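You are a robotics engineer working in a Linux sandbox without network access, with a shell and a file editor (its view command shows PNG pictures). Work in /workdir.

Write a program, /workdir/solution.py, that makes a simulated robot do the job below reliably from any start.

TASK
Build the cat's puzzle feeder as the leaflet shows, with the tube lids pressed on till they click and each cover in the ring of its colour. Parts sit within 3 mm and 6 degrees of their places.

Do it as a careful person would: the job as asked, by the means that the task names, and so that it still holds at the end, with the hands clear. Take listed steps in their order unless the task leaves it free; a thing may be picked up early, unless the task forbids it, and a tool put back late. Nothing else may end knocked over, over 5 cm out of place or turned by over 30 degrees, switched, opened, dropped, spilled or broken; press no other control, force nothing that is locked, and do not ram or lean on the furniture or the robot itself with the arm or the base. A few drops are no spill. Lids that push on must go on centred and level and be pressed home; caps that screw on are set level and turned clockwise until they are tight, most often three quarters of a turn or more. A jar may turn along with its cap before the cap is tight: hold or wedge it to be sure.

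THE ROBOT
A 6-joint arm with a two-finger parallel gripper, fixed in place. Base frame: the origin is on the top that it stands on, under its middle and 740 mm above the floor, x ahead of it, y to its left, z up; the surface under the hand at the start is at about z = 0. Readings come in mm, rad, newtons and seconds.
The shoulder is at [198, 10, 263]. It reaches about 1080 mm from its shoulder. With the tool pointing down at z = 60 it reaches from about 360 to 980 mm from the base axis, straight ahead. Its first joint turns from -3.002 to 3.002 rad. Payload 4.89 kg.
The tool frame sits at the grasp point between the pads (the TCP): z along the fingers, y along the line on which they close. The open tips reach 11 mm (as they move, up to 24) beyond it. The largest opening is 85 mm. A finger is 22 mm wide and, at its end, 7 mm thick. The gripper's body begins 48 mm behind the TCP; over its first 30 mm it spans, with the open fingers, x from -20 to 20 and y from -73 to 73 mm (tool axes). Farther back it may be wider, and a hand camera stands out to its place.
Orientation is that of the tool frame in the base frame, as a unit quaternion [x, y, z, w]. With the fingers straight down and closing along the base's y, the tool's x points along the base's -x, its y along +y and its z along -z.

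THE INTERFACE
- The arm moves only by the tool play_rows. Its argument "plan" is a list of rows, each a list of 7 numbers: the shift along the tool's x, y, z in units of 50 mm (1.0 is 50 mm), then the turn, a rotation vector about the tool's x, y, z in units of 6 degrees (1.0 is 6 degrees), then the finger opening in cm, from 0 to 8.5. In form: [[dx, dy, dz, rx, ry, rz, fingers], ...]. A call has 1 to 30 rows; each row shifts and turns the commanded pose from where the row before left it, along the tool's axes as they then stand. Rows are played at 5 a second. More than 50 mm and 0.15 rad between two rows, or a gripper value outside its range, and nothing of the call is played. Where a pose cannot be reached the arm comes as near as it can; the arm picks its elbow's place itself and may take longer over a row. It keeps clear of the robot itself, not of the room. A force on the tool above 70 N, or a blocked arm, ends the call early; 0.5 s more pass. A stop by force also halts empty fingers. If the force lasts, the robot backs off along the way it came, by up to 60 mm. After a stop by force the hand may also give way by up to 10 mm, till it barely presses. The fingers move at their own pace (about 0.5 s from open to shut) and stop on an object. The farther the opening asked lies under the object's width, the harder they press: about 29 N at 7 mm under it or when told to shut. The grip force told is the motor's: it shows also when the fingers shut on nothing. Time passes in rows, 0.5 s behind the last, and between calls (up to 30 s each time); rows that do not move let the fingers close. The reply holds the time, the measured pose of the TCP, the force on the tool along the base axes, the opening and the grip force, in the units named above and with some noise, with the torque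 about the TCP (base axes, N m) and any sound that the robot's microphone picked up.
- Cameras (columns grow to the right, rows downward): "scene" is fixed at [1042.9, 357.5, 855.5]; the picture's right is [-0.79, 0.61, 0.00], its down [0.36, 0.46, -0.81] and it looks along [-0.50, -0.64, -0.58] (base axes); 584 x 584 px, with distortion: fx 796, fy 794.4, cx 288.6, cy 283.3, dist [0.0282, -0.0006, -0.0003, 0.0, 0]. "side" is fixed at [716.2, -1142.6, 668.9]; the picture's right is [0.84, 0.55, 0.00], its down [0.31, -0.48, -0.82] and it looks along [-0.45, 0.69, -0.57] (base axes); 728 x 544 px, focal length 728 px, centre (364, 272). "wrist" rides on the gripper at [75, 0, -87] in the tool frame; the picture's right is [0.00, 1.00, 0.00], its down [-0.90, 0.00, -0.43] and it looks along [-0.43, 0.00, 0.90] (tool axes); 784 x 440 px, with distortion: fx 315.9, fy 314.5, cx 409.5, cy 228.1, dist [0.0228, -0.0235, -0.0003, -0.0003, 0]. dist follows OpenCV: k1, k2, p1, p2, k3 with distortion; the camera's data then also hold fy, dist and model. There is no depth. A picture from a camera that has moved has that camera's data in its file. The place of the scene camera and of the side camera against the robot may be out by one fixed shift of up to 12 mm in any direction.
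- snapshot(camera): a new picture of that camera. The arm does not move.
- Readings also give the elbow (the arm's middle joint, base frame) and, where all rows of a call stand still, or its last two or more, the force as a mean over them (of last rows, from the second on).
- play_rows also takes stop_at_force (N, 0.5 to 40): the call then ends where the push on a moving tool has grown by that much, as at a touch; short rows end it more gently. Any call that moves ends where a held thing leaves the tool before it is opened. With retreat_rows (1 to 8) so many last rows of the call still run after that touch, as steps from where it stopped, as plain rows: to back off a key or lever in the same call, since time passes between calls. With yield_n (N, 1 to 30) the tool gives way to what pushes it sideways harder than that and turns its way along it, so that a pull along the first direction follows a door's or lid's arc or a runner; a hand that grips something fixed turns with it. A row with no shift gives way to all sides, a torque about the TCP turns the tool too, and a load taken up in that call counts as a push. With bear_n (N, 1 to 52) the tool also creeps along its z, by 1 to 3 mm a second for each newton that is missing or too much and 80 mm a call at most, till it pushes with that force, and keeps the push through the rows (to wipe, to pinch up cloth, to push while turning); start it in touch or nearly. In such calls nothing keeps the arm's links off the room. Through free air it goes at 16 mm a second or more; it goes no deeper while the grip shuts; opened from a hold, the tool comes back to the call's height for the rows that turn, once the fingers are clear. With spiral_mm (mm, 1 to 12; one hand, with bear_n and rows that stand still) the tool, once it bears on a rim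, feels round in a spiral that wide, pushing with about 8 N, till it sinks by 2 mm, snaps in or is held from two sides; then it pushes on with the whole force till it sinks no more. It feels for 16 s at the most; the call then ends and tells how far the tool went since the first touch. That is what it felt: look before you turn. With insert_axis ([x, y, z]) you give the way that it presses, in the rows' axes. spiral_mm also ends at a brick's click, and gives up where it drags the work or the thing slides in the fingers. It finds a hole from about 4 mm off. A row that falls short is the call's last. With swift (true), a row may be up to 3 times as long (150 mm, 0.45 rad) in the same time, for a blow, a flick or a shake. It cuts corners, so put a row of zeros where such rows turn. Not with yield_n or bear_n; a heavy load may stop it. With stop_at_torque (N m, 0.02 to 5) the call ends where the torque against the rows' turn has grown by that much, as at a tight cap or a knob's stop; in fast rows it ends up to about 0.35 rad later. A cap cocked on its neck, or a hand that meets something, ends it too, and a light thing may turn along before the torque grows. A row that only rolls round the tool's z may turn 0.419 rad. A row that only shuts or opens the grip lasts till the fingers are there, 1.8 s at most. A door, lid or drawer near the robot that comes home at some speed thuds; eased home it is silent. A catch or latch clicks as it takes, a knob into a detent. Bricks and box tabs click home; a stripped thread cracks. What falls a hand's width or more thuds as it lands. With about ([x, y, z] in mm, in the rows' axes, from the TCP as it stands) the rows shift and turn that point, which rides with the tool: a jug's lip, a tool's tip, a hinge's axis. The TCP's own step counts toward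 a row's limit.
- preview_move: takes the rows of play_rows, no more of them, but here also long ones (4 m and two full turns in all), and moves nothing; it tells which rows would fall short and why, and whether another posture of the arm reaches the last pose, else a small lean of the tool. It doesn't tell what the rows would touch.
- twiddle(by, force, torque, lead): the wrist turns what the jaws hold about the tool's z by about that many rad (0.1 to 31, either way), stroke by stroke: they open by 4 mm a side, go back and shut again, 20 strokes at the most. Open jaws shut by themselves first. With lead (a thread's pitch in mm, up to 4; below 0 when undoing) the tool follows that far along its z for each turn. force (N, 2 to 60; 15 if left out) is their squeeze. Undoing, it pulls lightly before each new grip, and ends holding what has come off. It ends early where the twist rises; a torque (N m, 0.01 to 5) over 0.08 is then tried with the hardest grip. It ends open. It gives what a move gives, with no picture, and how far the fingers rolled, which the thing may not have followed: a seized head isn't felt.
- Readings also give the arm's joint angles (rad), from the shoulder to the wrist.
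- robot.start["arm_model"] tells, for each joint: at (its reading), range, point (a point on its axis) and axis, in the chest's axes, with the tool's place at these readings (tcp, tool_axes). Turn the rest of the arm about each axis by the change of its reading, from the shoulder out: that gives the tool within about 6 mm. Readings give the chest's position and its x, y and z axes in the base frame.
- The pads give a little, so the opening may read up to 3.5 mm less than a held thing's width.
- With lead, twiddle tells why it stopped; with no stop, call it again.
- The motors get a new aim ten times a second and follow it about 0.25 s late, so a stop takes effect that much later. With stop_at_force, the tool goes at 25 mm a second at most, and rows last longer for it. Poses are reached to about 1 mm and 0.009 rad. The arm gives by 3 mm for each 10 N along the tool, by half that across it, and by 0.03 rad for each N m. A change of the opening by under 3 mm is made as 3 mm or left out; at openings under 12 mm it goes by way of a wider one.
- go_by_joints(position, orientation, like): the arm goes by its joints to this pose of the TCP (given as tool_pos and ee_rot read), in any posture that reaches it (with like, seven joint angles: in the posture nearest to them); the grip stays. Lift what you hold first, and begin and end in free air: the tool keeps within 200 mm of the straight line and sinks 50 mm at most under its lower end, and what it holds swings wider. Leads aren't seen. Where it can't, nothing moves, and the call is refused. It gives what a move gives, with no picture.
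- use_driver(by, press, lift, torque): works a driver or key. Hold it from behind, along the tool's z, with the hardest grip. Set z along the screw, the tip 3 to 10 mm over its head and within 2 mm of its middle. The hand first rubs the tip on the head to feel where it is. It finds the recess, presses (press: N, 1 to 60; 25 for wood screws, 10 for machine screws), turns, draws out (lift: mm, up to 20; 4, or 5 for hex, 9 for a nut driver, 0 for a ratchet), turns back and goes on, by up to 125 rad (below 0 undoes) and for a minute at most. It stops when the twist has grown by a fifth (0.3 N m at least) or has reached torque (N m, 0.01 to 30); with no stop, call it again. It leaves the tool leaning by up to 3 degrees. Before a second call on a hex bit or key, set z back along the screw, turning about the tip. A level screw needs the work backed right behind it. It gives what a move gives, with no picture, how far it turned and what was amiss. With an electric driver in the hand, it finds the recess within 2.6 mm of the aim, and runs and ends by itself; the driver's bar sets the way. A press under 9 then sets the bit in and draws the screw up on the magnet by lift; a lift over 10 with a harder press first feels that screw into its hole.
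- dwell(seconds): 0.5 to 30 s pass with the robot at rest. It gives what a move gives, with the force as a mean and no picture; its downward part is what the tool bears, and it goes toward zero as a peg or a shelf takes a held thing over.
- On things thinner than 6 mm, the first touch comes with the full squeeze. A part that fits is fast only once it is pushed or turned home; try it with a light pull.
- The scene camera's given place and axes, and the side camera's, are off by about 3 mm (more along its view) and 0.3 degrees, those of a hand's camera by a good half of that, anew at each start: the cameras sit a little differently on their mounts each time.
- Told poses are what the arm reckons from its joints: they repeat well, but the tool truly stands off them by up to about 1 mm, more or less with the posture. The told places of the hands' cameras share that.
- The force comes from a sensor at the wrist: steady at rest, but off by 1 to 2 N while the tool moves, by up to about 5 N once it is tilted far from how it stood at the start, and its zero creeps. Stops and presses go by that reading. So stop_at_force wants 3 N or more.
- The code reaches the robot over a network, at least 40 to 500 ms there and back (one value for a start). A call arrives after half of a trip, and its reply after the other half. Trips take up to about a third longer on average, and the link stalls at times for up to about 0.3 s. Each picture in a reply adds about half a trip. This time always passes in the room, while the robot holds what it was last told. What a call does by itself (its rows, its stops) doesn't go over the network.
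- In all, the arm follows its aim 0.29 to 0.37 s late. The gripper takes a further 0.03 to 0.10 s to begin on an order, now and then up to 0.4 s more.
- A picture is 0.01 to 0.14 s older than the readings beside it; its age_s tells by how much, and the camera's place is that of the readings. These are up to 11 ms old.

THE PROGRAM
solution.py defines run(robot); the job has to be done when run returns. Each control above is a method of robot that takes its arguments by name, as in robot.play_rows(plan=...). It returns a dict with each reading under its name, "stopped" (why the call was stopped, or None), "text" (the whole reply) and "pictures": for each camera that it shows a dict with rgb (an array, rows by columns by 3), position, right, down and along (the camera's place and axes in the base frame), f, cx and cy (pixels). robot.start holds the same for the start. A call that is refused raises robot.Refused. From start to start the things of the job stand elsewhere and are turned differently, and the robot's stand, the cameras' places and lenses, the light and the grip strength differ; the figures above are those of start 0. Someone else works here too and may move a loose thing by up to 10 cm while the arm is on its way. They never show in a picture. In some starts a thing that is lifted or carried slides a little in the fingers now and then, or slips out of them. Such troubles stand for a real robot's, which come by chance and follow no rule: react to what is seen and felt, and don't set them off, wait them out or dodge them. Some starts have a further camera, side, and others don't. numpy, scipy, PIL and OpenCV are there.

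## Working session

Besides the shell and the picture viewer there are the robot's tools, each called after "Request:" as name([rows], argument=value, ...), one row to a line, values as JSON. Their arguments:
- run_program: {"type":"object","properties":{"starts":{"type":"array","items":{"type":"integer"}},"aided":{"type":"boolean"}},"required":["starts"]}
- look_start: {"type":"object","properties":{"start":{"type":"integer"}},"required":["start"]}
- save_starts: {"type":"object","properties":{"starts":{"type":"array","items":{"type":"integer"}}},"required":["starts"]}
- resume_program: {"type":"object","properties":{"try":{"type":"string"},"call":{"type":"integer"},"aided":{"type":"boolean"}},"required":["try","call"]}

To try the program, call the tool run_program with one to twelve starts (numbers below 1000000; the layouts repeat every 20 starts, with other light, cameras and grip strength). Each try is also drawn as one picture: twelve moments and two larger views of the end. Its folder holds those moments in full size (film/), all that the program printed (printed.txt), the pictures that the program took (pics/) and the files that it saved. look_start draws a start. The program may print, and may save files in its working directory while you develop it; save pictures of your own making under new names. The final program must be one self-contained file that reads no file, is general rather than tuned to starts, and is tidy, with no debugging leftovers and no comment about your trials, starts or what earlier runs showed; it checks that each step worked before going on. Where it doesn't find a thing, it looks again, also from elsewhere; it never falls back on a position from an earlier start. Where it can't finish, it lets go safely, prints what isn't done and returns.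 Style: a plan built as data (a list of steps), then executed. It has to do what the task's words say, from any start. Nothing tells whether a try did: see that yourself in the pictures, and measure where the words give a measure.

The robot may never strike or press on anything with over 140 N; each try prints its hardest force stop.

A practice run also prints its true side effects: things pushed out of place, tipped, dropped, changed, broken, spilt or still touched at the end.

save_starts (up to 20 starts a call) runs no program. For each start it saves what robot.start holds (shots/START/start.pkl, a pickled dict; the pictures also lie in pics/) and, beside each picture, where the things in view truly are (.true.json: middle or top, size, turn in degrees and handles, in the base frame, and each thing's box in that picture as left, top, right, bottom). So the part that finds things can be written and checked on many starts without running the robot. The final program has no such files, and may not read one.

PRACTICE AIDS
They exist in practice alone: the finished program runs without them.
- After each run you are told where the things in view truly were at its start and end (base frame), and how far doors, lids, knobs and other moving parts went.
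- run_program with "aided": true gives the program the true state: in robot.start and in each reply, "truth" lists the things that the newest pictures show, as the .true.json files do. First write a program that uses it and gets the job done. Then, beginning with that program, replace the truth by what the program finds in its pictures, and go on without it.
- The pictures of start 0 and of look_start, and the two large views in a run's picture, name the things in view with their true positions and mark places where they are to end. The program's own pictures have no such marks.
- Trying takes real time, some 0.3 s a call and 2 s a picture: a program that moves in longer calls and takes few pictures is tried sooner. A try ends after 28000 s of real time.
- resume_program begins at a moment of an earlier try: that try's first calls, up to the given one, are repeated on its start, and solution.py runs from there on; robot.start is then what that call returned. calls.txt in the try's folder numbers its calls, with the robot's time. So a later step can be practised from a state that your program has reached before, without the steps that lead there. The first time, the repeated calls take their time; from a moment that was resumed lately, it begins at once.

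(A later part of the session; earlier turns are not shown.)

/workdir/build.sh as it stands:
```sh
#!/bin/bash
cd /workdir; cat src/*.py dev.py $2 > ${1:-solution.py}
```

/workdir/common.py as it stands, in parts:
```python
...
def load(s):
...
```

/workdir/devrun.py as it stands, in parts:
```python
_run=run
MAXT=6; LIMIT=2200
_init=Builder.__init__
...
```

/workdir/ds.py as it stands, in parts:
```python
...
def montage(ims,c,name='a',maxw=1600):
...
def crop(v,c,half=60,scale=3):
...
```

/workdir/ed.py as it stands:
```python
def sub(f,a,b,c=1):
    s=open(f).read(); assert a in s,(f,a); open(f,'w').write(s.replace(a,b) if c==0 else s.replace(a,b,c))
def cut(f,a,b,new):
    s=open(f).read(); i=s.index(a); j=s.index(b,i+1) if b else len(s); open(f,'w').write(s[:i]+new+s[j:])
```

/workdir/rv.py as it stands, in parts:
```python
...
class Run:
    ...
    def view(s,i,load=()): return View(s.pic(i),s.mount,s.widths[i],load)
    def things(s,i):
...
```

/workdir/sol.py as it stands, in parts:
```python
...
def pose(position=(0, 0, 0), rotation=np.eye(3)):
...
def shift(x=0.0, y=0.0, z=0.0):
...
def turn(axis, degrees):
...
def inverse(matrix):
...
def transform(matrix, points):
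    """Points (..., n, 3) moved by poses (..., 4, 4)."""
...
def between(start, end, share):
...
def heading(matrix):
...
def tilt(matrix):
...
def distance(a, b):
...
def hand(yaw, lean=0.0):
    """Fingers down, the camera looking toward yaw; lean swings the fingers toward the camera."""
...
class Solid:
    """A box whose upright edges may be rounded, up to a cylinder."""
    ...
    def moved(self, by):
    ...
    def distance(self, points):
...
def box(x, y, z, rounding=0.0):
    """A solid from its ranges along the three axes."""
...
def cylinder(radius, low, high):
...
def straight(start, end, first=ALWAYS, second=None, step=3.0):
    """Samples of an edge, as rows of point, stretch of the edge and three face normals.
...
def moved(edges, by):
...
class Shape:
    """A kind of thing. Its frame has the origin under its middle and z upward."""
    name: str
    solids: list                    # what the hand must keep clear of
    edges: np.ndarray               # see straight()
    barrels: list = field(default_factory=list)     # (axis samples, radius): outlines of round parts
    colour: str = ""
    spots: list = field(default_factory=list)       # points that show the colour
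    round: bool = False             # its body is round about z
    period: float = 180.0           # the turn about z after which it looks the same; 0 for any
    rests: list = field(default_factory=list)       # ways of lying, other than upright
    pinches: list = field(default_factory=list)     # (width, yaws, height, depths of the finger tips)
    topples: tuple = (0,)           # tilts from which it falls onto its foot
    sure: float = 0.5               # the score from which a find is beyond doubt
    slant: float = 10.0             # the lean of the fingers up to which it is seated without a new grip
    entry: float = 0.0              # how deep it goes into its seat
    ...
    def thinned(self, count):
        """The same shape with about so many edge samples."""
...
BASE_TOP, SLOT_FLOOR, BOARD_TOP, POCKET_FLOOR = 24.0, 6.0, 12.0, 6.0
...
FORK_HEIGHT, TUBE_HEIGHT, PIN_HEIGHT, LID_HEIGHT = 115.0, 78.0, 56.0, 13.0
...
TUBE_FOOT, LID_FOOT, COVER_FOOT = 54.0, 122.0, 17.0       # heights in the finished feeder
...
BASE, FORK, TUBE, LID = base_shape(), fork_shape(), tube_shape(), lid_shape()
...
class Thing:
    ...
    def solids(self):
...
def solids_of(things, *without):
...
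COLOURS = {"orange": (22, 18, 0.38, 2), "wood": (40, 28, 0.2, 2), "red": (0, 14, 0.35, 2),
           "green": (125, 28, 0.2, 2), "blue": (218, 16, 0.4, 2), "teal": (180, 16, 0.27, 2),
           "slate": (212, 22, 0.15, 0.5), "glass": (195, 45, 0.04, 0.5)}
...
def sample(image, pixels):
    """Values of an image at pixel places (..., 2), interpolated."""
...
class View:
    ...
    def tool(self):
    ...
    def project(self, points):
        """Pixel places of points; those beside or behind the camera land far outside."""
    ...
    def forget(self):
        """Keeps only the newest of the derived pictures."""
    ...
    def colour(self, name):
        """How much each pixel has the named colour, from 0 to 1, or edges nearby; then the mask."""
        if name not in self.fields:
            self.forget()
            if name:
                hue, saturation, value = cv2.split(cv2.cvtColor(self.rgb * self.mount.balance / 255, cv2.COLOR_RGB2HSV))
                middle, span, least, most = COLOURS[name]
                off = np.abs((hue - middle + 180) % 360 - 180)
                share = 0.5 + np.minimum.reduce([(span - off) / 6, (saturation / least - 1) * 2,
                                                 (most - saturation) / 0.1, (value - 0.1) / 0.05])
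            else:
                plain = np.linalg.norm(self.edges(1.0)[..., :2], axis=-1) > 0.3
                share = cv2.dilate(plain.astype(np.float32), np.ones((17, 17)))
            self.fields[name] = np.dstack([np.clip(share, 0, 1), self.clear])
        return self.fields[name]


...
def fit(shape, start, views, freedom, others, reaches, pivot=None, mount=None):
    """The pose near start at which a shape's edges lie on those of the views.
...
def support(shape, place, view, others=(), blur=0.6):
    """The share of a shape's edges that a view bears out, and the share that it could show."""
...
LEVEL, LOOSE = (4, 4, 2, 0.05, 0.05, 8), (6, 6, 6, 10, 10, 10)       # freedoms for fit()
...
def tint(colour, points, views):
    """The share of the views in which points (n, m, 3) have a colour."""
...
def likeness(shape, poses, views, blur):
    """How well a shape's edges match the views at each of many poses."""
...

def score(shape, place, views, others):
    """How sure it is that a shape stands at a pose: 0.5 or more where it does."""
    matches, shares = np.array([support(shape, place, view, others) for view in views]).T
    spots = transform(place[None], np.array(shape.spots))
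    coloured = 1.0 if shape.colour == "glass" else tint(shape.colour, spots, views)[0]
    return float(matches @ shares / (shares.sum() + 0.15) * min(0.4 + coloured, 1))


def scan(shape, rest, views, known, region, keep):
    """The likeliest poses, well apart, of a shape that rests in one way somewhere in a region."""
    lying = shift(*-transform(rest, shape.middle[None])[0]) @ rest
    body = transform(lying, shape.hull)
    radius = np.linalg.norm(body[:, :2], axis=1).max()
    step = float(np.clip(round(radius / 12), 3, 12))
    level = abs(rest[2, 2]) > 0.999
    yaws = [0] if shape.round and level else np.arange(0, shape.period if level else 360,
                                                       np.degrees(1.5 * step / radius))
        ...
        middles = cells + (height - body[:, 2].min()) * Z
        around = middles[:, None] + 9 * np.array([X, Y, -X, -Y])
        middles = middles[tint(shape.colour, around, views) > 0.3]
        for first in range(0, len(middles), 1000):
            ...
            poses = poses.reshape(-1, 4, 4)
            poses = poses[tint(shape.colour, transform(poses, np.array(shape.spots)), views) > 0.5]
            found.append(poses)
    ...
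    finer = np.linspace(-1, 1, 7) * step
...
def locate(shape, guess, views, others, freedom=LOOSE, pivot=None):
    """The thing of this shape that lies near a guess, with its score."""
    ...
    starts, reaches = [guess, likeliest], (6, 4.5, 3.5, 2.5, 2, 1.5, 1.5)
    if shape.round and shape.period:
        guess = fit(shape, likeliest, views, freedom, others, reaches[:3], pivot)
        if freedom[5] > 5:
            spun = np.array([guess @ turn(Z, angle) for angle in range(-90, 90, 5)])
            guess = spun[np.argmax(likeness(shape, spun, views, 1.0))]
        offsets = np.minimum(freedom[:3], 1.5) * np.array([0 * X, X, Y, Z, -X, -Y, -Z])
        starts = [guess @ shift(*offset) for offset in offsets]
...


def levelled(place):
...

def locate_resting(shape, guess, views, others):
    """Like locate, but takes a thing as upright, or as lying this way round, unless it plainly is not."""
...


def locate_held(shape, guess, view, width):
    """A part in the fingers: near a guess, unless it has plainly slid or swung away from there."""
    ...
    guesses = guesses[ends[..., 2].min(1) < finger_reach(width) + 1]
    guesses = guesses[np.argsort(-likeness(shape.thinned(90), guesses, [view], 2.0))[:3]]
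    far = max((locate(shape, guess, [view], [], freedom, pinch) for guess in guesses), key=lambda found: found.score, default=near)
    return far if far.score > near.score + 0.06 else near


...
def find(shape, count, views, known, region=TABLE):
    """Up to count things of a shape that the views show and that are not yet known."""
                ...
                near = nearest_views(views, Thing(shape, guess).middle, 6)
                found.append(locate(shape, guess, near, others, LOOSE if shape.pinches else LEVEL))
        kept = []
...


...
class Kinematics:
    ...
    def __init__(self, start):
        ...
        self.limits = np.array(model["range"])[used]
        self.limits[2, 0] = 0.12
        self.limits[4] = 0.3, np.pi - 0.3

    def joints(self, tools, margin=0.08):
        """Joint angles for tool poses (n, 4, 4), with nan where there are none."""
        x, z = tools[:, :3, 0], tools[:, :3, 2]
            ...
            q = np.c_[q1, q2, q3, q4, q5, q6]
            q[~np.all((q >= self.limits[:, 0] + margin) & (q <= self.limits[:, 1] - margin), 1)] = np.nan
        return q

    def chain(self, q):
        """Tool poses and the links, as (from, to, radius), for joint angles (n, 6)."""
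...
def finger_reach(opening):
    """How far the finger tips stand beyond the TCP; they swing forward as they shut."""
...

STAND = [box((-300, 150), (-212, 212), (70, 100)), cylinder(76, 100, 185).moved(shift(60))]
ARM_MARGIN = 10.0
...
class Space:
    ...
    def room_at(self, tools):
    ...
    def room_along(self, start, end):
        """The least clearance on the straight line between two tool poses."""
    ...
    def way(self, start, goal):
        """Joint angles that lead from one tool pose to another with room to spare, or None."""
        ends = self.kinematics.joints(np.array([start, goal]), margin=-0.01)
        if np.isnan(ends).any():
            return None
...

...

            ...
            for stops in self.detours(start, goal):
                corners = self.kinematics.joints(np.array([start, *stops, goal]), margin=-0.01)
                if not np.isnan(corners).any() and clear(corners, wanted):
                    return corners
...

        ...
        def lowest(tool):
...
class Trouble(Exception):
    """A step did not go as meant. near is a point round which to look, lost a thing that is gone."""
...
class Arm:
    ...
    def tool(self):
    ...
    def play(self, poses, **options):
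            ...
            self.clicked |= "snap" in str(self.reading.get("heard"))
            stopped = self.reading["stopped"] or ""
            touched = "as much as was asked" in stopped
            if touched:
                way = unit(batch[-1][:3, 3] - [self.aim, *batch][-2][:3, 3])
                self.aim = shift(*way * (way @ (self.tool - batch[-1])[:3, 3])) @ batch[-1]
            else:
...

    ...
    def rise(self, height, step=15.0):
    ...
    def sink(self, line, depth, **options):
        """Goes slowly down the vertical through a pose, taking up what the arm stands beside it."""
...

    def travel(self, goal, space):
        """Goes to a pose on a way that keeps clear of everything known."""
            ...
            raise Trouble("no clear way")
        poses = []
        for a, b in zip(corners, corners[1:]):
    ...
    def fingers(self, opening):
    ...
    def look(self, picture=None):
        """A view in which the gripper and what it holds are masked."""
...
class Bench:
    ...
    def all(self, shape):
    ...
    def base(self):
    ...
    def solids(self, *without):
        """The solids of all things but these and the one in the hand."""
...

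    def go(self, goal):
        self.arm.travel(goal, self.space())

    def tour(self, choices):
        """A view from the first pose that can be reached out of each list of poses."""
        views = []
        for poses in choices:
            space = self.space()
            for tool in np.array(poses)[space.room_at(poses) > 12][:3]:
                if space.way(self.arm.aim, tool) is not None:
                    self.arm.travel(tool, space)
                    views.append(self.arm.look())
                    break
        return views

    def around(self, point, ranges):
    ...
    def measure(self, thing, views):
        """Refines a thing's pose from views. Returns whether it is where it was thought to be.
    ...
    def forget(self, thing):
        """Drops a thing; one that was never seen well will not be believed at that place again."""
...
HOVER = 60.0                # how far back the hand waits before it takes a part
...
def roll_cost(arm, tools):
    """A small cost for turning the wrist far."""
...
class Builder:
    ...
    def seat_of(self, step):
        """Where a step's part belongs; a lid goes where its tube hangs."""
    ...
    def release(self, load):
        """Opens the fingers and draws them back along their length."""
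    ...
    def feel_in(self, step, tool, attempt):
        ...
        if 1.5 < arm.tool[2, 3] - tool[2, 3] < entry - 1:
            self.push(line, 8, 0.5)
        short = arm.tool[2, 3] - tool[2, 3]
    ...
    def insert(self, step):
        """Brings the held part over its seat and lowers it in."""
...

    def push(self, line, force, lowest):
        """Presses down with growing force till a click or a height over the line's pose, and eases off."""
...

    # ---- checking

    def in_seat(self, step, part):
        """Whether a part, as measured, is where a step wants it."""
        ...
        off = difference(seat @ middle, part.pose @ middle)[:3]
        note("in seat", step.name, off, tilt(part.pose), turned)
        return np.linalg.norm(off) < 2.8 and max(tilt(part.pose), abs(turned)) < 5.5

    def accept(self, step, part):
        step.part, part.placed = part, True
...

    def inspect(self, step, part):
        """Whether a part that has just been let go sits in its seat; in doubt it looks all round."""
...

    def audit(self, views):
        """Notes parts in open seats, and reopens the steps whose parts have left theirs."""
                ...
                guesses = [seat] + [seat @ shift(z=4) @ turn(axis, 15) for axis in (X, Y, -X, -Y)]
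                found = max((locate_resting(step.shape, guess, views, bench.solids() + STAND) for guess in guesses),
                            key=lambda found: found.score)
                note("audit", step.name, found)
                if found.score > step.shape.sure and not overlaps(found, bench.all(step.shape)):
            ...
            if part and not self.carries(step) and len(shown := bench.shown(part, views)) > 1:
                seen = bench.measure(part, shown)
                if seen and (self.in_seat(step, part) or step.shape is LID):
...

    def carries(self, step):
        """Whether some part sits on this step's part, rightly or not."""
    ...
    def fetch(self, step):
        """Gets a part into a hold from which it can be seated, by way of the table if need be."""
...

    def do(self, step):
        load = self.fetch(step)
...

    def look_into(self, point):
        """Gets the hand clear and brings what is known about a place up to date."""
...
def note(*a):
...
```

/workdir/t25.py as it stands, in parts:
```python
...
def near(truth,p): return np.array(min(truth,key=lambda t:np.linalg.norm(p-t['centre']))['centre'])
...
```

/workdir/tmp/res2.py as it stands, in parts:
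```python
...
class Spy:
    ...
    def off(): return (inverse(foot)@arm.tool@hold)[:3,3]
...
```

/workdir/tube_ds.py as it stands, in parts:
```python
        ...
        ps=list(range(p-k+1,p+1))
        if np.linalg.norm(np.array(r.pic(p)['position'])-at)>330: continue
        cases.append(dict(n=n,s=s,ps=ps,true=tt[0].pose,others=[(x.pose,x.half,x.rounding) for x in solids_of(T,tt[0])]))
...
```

```bash
cd /workdir && export OMP_NUM_THREADS=1 OPENBLAS_NUM_THREADS=1 && python3 - <<'E'
from ed import *
sub('tube_ds.py',"        if np.linalg.norm(np.array(r.pic","        if n in (15,16) or any(r.state[q]['hold'] for q in ps) or any(t.shape is LID and np.linalg.norm(t.pose[:3,3]-tt[0].pose[:3,3]-68*Z)<12 for t in T): continue\n        if np.linalg.norm(np.array(r.pic")
E
python3 tube_ds.py; cat > t39.py <<'E'
from rv import *
C=pickle.load(open('tmp/tube.pkl','rb')); rng=np.random.default_rng(0); runs={}; out=[]
ang=np.arange(-90,90,5)
def ridge(poses,V,others):
    line=np.array([[(s*r,y,PIN_HEIGHT) for s in (-1,1) for r in (20.5,23,25.5,28)] for y in (0,-8,8)],float)
    tot=np.zeros(len(poses))
    for v in V:
        pts=transform(poses,line.reshape(-1,3))
        px=v.project(pts); w=sample(v.rgb,px).min(-1).reshape(len(poses),3,8); ok=(sample(v.clear,px)>0.99).reshape(len(poses),3,8).all(1)
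        c=(w[:,0]-np.maximum(w[:,1],w[:,2]))/(w[:,0]+30)
        tot+=np.sum(np.clip(c,-0.05,0.25)*ok,1)
    return tot/len(V)/8
for i,c in enumerate(C):
    r=runs.get((c['n'],c['s'])) or Run(c['n'],c['s']); runs={(c['n'],c['s']):r}
    V=[r.view(p) for p in c['ps']]; others=[Solid(*x) for x in c['others']]
    for k in range(2):
        g=shift(*rng.normal(0,1.5,3))@c['true']@turn(Z,rng.uniform(-90,90))
        g=fit(TUBE,g,V,LEVEL,others,(6,4.5,3.5))
        g=pose(g[:3,3],c['true'][:3,:3])
        sp=np.array([g@turn(Z,a) for a in ang])
        out.append((i,likeness(TUBE,sp,V,1.0),likeness(TUBE,sp,V,2.0),ridge(sp,V,others)))
pickle.dump(out,open('tmp/spin.pkl','wb'))
for name,f in dict(e1=lambda o:o[1],e2=lambda o:o[2],r=lambda o:o[3],er=lambda o:o[1]+o[3],er2=lambda o:2*o[1]+o[3]).items():
    print(name,len(out),[(o[0],ang[np.argmax(f(o))]) for o in out if abs(ang[np.argmax(f(o))])>10])
E
time python3 t39.py | sed 's/np.int64//g'
```

```text
152 [0, 1, 2, 3, 4, 5, 6, 7, 8, 9, 17]
e1 304 [(23, (70)), (23, (70)), (26, (75)), (34, (65)), (40, (45)), (53, (60)), (56, (15)), (57, (15)), (75, (-50)), (75, (-55)), (86, (-55)), (86, (-55)), (94, (-55)), (95, (50)), (95, (45)), (115, (-55)), (119, (-70)), (129, (15)), (131, (70)), (147, (-40))]
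e2 304 [(1, (40)), (23, (70)), (23, (70)), (25, (-50)), (26, (75)), (26, (80)), (34, (65)), (40, (45)), (40, (35)), (50, (-60)), (53, (60)), (56, (15)), (57, (15)), (59, (40)), (68, (35)), (75, (-55)), (75, (-55)), (76, (80)), (86, (-55)), (86, (-55)), (94, (-55)), (95, (45)), (95, (45)), (115, (-55)), (119, (-70)), (129, (-45)), (131, (70)), (131, (70)), (147, (-40))]
r 304 [(23, (40)), (56, (35)), (57, (35)), (57, (30))]
er 304 [(56, (35)), (57, (35))]
er2 304 [(56, (35)), (86, (-55)), (86, (-55))]
real	0m32.359s
user	0m33.096s
sys	0m0.480s
```

```bash
cd /workdir && export OMP_NUM_THREADS=1 OPENBLAS_NUM_THREADS=1 && cp -r src tmp/src_019 && python3 - <<'E'
from ed import *
f='src/45_find.py'
cut(f,'def score(shape, place','def scan(','''def lowest(shape, place):
    return transform(place, shape.hull)[:, 2].min()


def score(shape, place, views, others):
    """How sure it is that a shape stands at a pose: 0.5 or more where it does."""
    matches, shares = np.array([support(shape, place, view, others) for view in views]).T
    spots = transform(place[None], np.array(shape.spots))
    if shape is TUBE:
        coloured = 1.4 - 1.6 * tint("teal", spots, views)[0]
    else:
        coloured = 0.4 + tint(shape.colour, spots, views)[0]
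    sunk = max(-2 - lowest(shape, place), 0) if shape.pinches else 0
    return float(matches @ shares / (shares.sum() + 0.15) * np.clip(coloured, 0, 1) - 0.03 * sunk)


def spun(tube, views):
    """A tube's pose, turned about its axis to where the views show its white pins."""
    poses = np.array([tube @ turn(Z, angle) for angle in range(-90, 90, 5)])
    lines = [(side * x, y, PIN_HEIGHT) for y in (0, -8, 8) for side in (-1, 1) for x in (20.5, 23, 25.5, 28)]
    merit = likeness(TUBE, poses, views, 1.0)
    for view in views:
        pixels = view.project(transform(poses, np.array(lines))).reshape(len(poses), 3, -1, 2)
        on, left, right = np.moveaxis(sample(view.rgb, pixels).min(-1), 1, 0)
        lighter = np.clip((on - np.maximum(left, right)) / (on + 30), -0.05, 0.25)
        merit += np.mean(lighter * np.all(sample(view.clear, pixels) > 0.99, 1), 1) / len(views)
    return poses[np.argmax(merit)]


''')
sub(f,'''        around = middles[:, None] + 9 * np.array([X, Y, -X, -Y])
        middles = middles[tint(shape.colour, around, views) > 0.3]''','''        colour = "" if shape is TUBE and height == BASE_TOP else shape.colour
        around = middles[:, None] + 9 * np.array([X, Y, -X, -Y])
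        middles = middles[tint(colour, around, views) > 0.3]''')
sub(f,"poses = poses[tint(shape.colour, transform","poses = poses[tint(colour, transform")
sub(f,'''    if shape.round and shape.period:
        guess = fit(shape, likeliest, views, freedom, others, reaches[:3], pivot)
        if freedom[5] > 5:
            spun = np.array([guess @ turn(Z, angle) for angle in range(-90, 90, 5)])
            guess = spun[np.argmax(likeness(shape, spun, views, 1.0))]
''','''    if shape is TUBE:
        guess = fit(shape, likeliest, views, freedom, others, reaches[:3], pivot)
        if freedom[5] > 5:
            guess = spun(guess, views)
''')
cut(f,'def locate_resting(','def locate_held(','''def best_of(things):
    return max(things, key=lambda thing: thing.score)


def locate_resting(shape, guess, views, others):
    """Like locate, but it also tries a thing the other way up, and takes it as level unless it plainly is not."""
    found, middle = locate(shape, guess, views, others), shift(*shape.middle)
    if shape is LID or shape.period and tilt(found.pose) > 60:
        over = found.pose @ middle @ turn(X, 180) @ inverse(middle)
        found = best_of([found, locate(shape, shift(z=max(-lowest(shape, over), 0)) @ over, views, others)])
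    if not 9 < tilt(found.pose) < 171:
        way_up = turn(X, 180 * (tilt(found.pose) > 90))
        rival = locate(shape, levelled(found.pose @ middle) @ way_up @ inverse(middle), views, others, LEVEL)
        return rival if rival.score > found.score - 0.04 else found
    return found


''')
sub(f,'''    guesses = guesses[np.argsort(-likeness(shape.thinned(90), guesses, [view], 2.0))[:3]]
    far = max((locate(shape, guess, [view], [], freedom, pinch) for guess in guesses), key=lambda found: found.score, default=near)
''','''    guesses = list(guesses[np.argsort(-likeness(shape.thinned(90), guesses, [view], 2.0))[:3]])
    guesses += [spun(near.pose, [view])] if shape is TUBE else []
    far = best_of([near] + [locate(shape, guess, [view], [], freedom, pinch) for guess in guesses])
''')
sub(f,'''                found.append(locate(shape, guess, near, others, LOOSE if shape.pinches else LEVEL))''','''                found.append(locate_resting(shape, guess, near, others) if shape is LID
                             else locate(shape, guess, near, others, LOOSE if shape.pinches else LEVEL))''')
f='src/50_kin.py'
sub(f,'''        self.limits[2, 0] = 0.12
        self.limits[4] = 0.3, np.pi - 0.3

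    def joints(self, tools, margin=0.08):
        """Joint angles for tool poses (n, 4, 4), with nan where there are none."""''','''        self.limits += [0.05, -0.05]
        self.limits[2], self.limits[4] = (0.17, 2.775), (0.35, np.pi - 0.35)
        self.refused = []       # joint angles to which the arm would not go

    def joints(self, tools, margin=0.03):
        """Joint angles for tool poses (n, 4, 4), with nan where there are none.

        Without a margin to the joints' limits, poses near refused ones count too.
        """''')
sub(f,'''q <= self.limits[:, 1] - margin), 1)] = np.nan
''','''q <= self.limits[:, 1] - margin), 1)] = np.nan
            for refused in self.refused if margin > 0 else ():
                q[np.abs(q - refused).max(1) < 0.25] = np.nan
''')
sub(f,"STAND = [box((-300, 150), (-212, 212), (70, 100)), cylinder(76, 100, 185).moved(shift(60))]","""STAND = [box((-300, 150), (-212, 212), (70, 100)), cylinder(76, 100, 185).moved(shift(60)),
         box((-300, -42), (-330, -110), (150, 600))]""")
sub(f,'''        ends = self.kinematics.joints(np.array([start, goal]), margin=-0.01)
''','''        ends = self.kinematics.joints(np.array([start, goal]), margin=-0.04)
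''')
sub(f,'''                corners = self.kinematics.joints(np.array([start, *stops, goal]), margin=-0.01)
''','''                passed = self.kinematics.joints(np.reshape(stops, (-1, 4, 4)), margin=0.001)
                corners = np.vstack([ends[0], passed, ends[1]])
''')
f='src/60_arm.py'
sub(f,'''            stopped = self.reading["stopped"] or ""
''','''            stopped = self.reading["stopped"] or ""
            if "out of reach" in self.reading["text"] and distance(self.tool, batch[-1]) > 3:
                self.kinematics.refused += list(self.kinematics.joints(np.array([self.tool, batch[-1]]), -0.04))
                stopped = stopped or "a pose is out of reach"
''')
cut(f,'    def travel(self, goal, space):','        poses = []','''    def travel(self, corners, goal):
        """Goes to a pose by way of the given joint angles."""
''')
f='src/70_bench.py'
cut(f,'    def go(self, goal):','    def tour(','''    def go(self, goal):
        """Goes to a pose on a way that keeps clear of everything known; where there is none, it first backs out."""
        arm, space = self.arm, self.space()
        for _ in range(4):
            corners = space.way(arm.aim, goal)
            if corners is not None:
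                return arm.travel(corners, goal)
            outs = [shift(z=40) @ arm.aim, arm.aim @ shift(z=-40)]
            rooms = [space.room_along(between(arm.aim, out, 0.3), out) for out in outs]
            note("back out", np.array(rooms))
            if max(rooms) < -100 or arm.line(outs[int(rooms[1] > rooms[0] + 1)], 5, stop_at_force=8):
                break
        raise Trouble("no clear way", goal[:3, 3])

''')
sub(f,'''                if space.way(self.arm.aim, tool) is not None:
                    self.arm.travel(tool, space)
''','''                if (corners := space.way(self.arm.aim, tool)) is not None:
                    self.arm.travel(corners, tool)
''')
E
./build.sh sol.py; cat > t40.py <<'E'
from rv import *
import time
r=Run(19,6)
V=[r.view(p) for p in (97,98)]; T=r.things(98); lid=[t for t in T if t.shape is LID and not t.placed][0]
f=locate_resting(LID,lid.pose,V,solids_of(T,lid)); print(f.pose[:3,3],tilt(f.pose),f.score)
V=[r.view(p) for p in (93,94,95,96)]
t=time.time(); F=find(LID,1,V,[t for t in T if t is not lid],((200,600),(-520,-150)))
for f in F: print(f.pose[:3,3],tilt(f.pose),f.score,time.time()-t)
r=Run(19,17); V=[r.view(p) for p in range(1,10)]; T=[t for t in r.things(10) if t.shape is not TUBE]
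t=time.time(); F=find(TUBE,3,V,T)
for f in F: print(f.pose[:3,3],heading(f.pose),tilt(f.pose),f.score,time.time()-t)
r=Run(19,7); V=[r.view(p) for p in range(54,58)]; T=r.things(57)
t=time.time(); F=find(TUBE,1,V,T,((110,490),(-810,-430)))
for f in F: print(f.pose[:3,3],heading(f.pose),tilt(f.pose),f.score,time.time()-t)
print([t for t in r.state[57]['truth'] if 'tube' in t['name']][0])
v=r.view(46); f=locate_held(TUBE,v.tool@r.state[46]['hold'][1],v,38); print(heading(f.pose),f.score)
E
python3 t40.py
```

```text
[ 457.45 -342.36   12.88] 179.99833082710398 0.8548499527495471
[ 457.29 -342.07   12.63] 179.99936479986627 0.8249627809236867 1.92146635055542
[ 322.26 -233.32    5.68] -90.5960521588084 1.7740019827270015 0.5123253082886605 46.0767285823822
[ 323.36 -323.45    6.31] 89.34854577655653 2.5538423913524664 0.48441398188163143 46.07696986198425
[ 228.11 -271.64   16.63] -122.26586538275778 88.68821826641818 0.27442716975085923 46.077041149139404
[ 300.48 -620.62   24.2 ] -19.015895644287543 0.27550938562551625 0.5514338730456982 2.777221441268921
{'name': 'treat tube', 'centre': [300.0, -621.0, 63.0], 'size': [59.0, 38.0, 78.0], 'yaw': -20.0, 'tilt': 0, 'foot_top_z': [24.0, 102.0]}
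85.25278610215612 0.4951071088125568
```

```bash
cd /workdir && export OMP_NUM_THREADS=1 OPENBLAS_NUM_THREADS=1 && cat > t37.py <<'E'
from rv import *
r=Run(19,17); ims=[]
P=shift(287.3,-621.5,122); T=r.things(158); others=[s for t in T for s in t.solids if not (t.shape is LID and distance(t.pose,P)<10)]
for p in (116,117,118,156,157,158):
    v=r.view(p); im,M=crop(v,P[:3,3],60,4); ims.append(im)
    sp=transform(P[None],np.array(LID.spots))
    hsv=cv2.cvtColor(sample(v.rgb,v.project(sp))*v.mount.balance/255,cv2.COLOR_RGB2HSV)[0].mean(0)
    print(p,support(LID,P,v,others),tint('orange',sp,[v]),hsv)
montage(ims,3)
E
python3 t37.py
```

```text
116 (0.7284971475601196, 1.0) [0.55] [31.28  0.49  0.86]
117 (0.5807355046272278, 1.0000001192092896) [0.] [139.79   0.12   0.99]
118 (0.5779424905776978, 0.9999999403953552) [0.] [208.73   0.06   1.01]
156 (0.7114337086677551, 0.5761715173721313) [0.] [144.07   0.3    0.66]
157 (0.7604618668556213, 1.0) [0.] [52.93  0.43  0.94]
158 (0.680779218673706, 0.960196316242218) [0.] [69.91  0.17  0.97]
```

View /workdir/tmp/a.png

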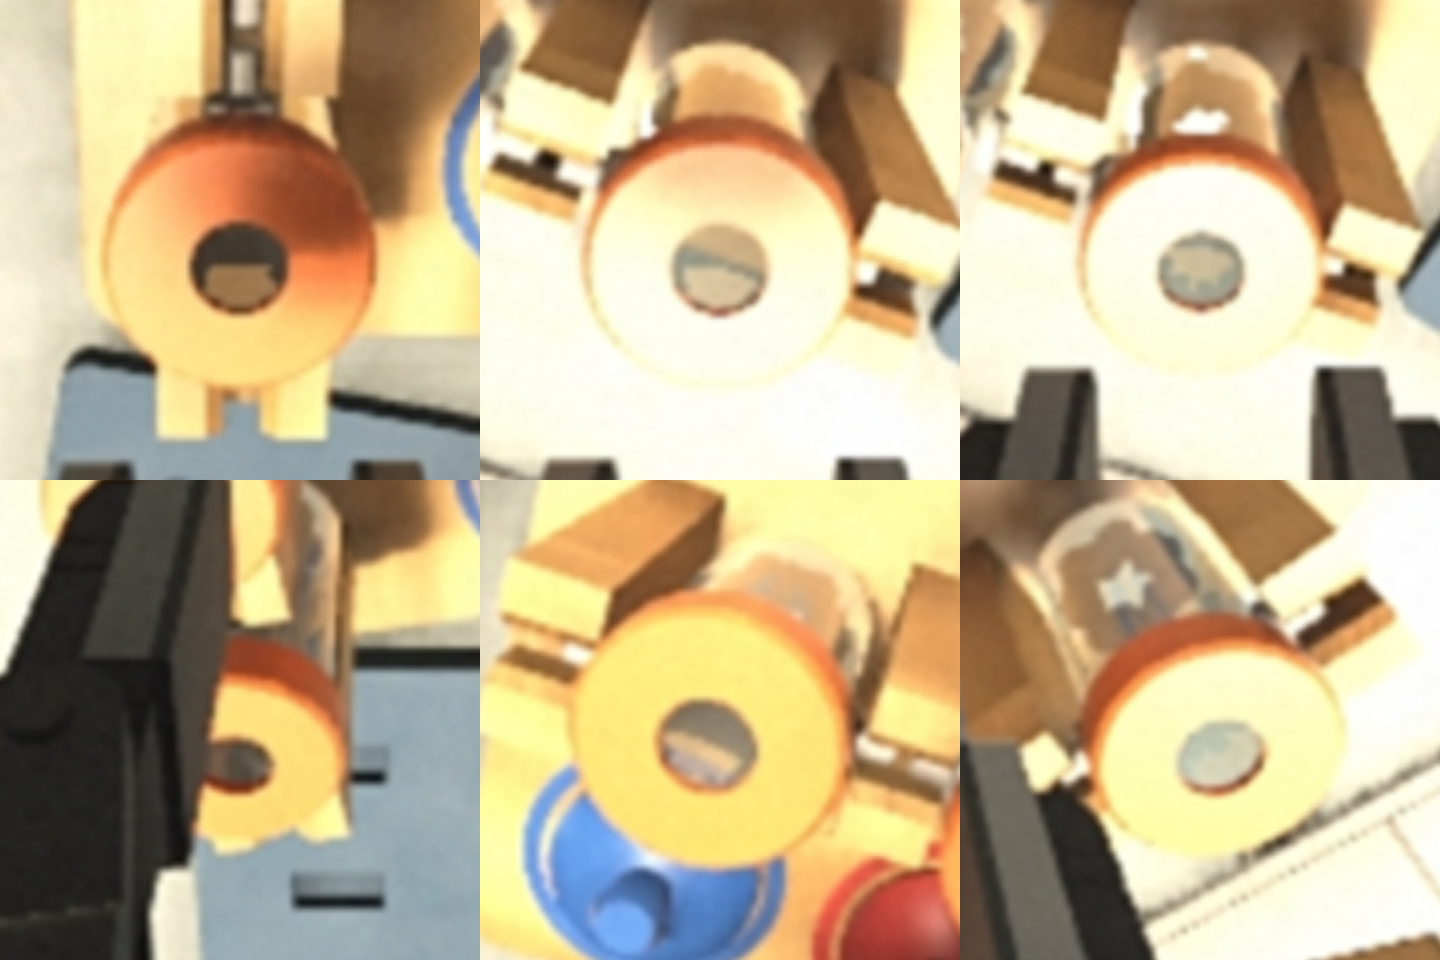

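```bash
cd /workdir && export OMP_NUM_THREADS=1 OPENBLAS_NUM_THREADS=1 && python3 - <<'E'
from ed import *
f='src/30_view.py'
sub(f,'''        """How much each pixel has the named colour, from 0 to 1, or edges nearby; then the mask."""
        if name not in self.fields:
            self.forget()
            if name:
''','''        """How much each pixel has the named colour, or "glare" or "edges" nearby, from 0 to 1; then the mask."""
        if name not in self.fields:
            self.forget()
            if name == "glare":
                share = (self.rgb.max(-1) - 235) / 12
            elif name in COLOURS:
''')
f='src/45_find.py'
sub(f,'colour = "" if shape is TUBE','colour = "edges" if shape is TUBE')
sub(f,'''coloured = 0.4 + tint(shape.colour, spots, views)[0]''','''coloured = 0.4 + tint(shape.colour, spots, views)[0] + 0.5 * tint("glare", spots, views)[0]''')
f='src/20_shapes.py'
sub(f,'''    colour: str = ""
''','''    colour: str = "edges"
''')
f='src/80_build.py'
cut(f,'    def inspect(self, step, part):','    def audit(','''    def sits(self, step, part, views):
        """Whether views show a part in its seat; in doubt the camera looks at it from all round."""
        bench, meant = self.bench, part.pose
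        if bench.measure(part, views) and self.in_seat(step, part):
            return True
        part.pose = meant
        views = bench.around(part.middle, (230, 230, 230))
        bench.measure(bench.base, views)
        if not bench.measure(part, views):
            step.part, part.placed = None, False
            raise Trouble(f"{step.name} is not in its seat", part.middle, part)
        return self.in_seat(step, part)

    def inspect(self, step, part):
        """Whether a part that has just been let go sits in its seat."""
        arm, bench = self.arm, self.bench
        bench.go(shift(z=15) @ arm.aim)
        views = [arm.look()]
        views += bench.tour([[shift(z=up) @ arm.aim @ turn(Z, roll) for up in (0, 50) for roll in (70, -70)]])
        bench.measure(bench.base, views)
        return self.sits(step, part, views)

''')
cut(f,'''                seen = bench.measure(part, shown)''','    def carries(','''                if self.sits(step, part, shown) or step.shape is LID:
                    self.accept(step, part)
                else:
                    step.part, part.placed = None, False

''')
sub(f,'''                found = max((locate_resting(step.shape, guess, views, bench.solids() + STAND) for guess in guesses),
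                            key=lambda found: found.score)
''','''                found = best_of(locate_resting(step.shape, guess, views, bench.solids() + STAND) for guess in guesses)
''')
E
./build.sh sol.py; python3 t38.py | tail -12; cat mkres.py devres.py
```

```text
23 14 1 [101, 102] 54.0 yaw 38 [0.45 0.44 2.35] 0.55 t0
40 14 4 [63, 64] 0.0 yaw 1 [-2.24 -0.85 -2.11] 0.46 t0
86 18 3 [56, 57] 54.0 yaw 7 [ 0.97 -0.47 -0.58] 0.59 t0
152 [0.3  0.46 0.38 0.57 0.01] [0.96 0.87 0.84 0.66 0.02]
"""mkres.py N START PIC script.py : builds solution.py that restores the state at picture PIC of a run"""
import sys,glob,pickle,base64,subprocess,re
n,s,pic=map(int,sys.argv[1:4]); d=glob.glob(f'runs/{n:03d}_start{s}')[0]
st=pickle.load(open(d+'/state.pkl','rb'))[pic-1]; st.pop('truth',None)
calls=[l.split() for l in open(d+'/calls.txt')]
call=[int(c[0]) for c in calls if c[-1]=='snapshot' or 'snapshot' in c][pic-1]
from common import load
s0=pickle.load(open(d+'/model.pkl','rb')) if glob.glob(d+'/model.pkl') else load(s)
st['start']={k:s0[k] for k in ('arm_model','chest position')}
st['width']=pickle.load(open(d+'/widths.pkl','rb'))[pic-1]
blob=base64.b64encode(pickle.dumps(st)).decode()
open('tmp/res.py','w').write(f'BLOB={blob!r}\n'+open('devres.py').read()+open(sys.argv[4]).read())
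subprocess.run('cat devrun.py tmp/res.py > tmp/res2.py; ./build.sh solution.py tmp/res2.py',shell=True)
print('try',d.split('/')[-1],'call',call)
import pickle,base64
def restore(robot):
    st=pickle.loads(base64.b64decode(BLOB))
    r=dict(robot.dwell(seconds=0.5)); r.update(st['start']); r['pictures']=robot.r.snapshot(camera='wrist')['pictures']
    robot.start=r; b=Builder(robot); a=b.arm
    a.mount=Mount(*st['mount']); a.aim=st['aim']; sh={x.name:x for x in STOCK}
    b.bench.things=[Thing(sh.get(n) or Shape('cloth',[Solid(*x) for x in so],np.zeros(0)),p,sc,pl) for n,p,sc,pl,so in st['things']]
    b.bench.surveys=1
    a.opening=st.get('opening',st['width'])
    b.steps=make_plan(st.get('rings',('green','red','blue')))
    for s in b.steps:
        for t in b.bench.all(s.shape):
            if t.placed and distance(t.pose,b.bench.base.pose@s.seat)<10: s.part=t
    if st['hold']:
        n,h=st['hold']; t=[t for t in b.bench.all(sh[n]) if not t.placed]
        t=t[st['held']] if 'held' in st else max(t,key=lambda t:t.score*0+LASTGRIP(t))
        w=min((p[0] for p in sh[n].pinches),key=lambda w:abs(w-st['width']))
        a.load=Load(t,h,w,h); a.opening=w-9
    return b
def LASTGRIP(t): return 0
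```

```bash
cd /workdir && export OMP_NUM_THREADS=1 OPENBLAS_NUM_THREADS=1 && python3 - <<'E'
from ed import *
f='src/80_build.py'
cut(f,'    def push(self, line, force, lowest):','    # ---- checking','''    def push(self, line, force, depth):
        """Presses down till a click, a force or a depth under the line's pose, and eases off.

        Returns whether it came to the click or the force.
        """
        arm, start, felt = self.arm, self.arm.aim, np.zeros(3)
        while not arm.clicked and felt[2] < force and np.linalg.norm(felt[:2]) < 5 + felt[2] / 20:
            if line[2, 3] - arm.tool[2, 3] > depth or distance(start, arm.aim) > 20 + force / 4:
                break
            arm.sink(line, 1.6)
            felt = np.array(arm.reading["ft_force"])
            note("push", arm.tool[:3, 3] - line[:3, 3], felt, arm.clicked)
        arm.line(pose((*line[:2, 3], arm.tool[2, 3]), line[:3, :3]))
        return arm.clicked or felt[2] >= force

    def press_lid(self, lid):
        """Presses a lid with the finger tips, unless it stands too high to be on straight. Returns if it is home."""
        arm = self.arm
        arm.fingers(22)
        spot = shift(*lid.pose[:2, 3], LID_FOOT + LID_HEIGHT + finger_reach(22))
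        tops = np.array([spot @ hand(heading(self.bench.base.pose) + yaw) for yaw in (0, 180, 90, 270)])
        top = tops[np.argmin(roll_cost(arm, tops) - 100 * (self.bench.space().room_at(shift(z=14) @ tops) > 2))]
        self.bench.go(shift(z=20) @ top)
        arm.sink(top, 24, stop_at_force=4)
        note("press", arm.tool[:3, 3] - top[:3, 3], arm.clicked)
        home = arm.tool[2, 3] - top[2, 3] < 3 and self.push(top, 54, 5)
        arm.rise(HOVER)
        return home

''')
sub(f,'self.push(line, 8, 0.5)','self.push(line, 8, -0.5)')
cut(f,'    def do(self, step):','    def look_into(','''    def put(self, step):
        """Gets a part into a step's seat and returns it. One that lies there already is given one chance."""
        for part in self.bench.all(step.shape):
            if not (self.arm.load or part.placed or part.tries) and self.in_seat(step, part):
                part.tries += 1
                return part
        load = self.fetch(step)
        self.insert(step)
        self.release(load)
        return load.thing

    def do(self, step):
        self.arm.clicked = False
        part = self.put(step)
        home = step.shape is not LID or self.arm.clicked or self.press_lid(part)
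        clicked = step.shape is LID and self.arm.clicked
        self.settle(step, part)
        if not ((self.inspect(step, part) or clicked) and home):
            raise Trouble(f"{step.name} does not sit right", part.middle)
        self.accept(step, part)

''')
cut(f,'    def accept(self, step, part):','    def sits(','''    def settle(self, step, part):
        """Takes a part as level and as deep in its seat as it goes."""
        part.pose = levelled(part.pose)
        part.pose[2, 3] = self.seat_of(step)[2, 3]

    def accept(self, step, part):
        self.settle(step, part)
        step.part, part.placed = part, True

''')
sub(f,'''        note("in seat", step.name, off, tilt(part.pose), turned)
''','''        if np.linalg.norm(off) < 30: note("in seat", step.name, off, tilt(part.pose), turned)
''')
sub('devrun.py','MAXT=6; LIMIT=2200','MAXT=8; LIMIT=2400')
E
./build.sh solution.py devrun.py; ./build.sh sol.py; python3 -c "import sol"
```

```text
(no output)
```

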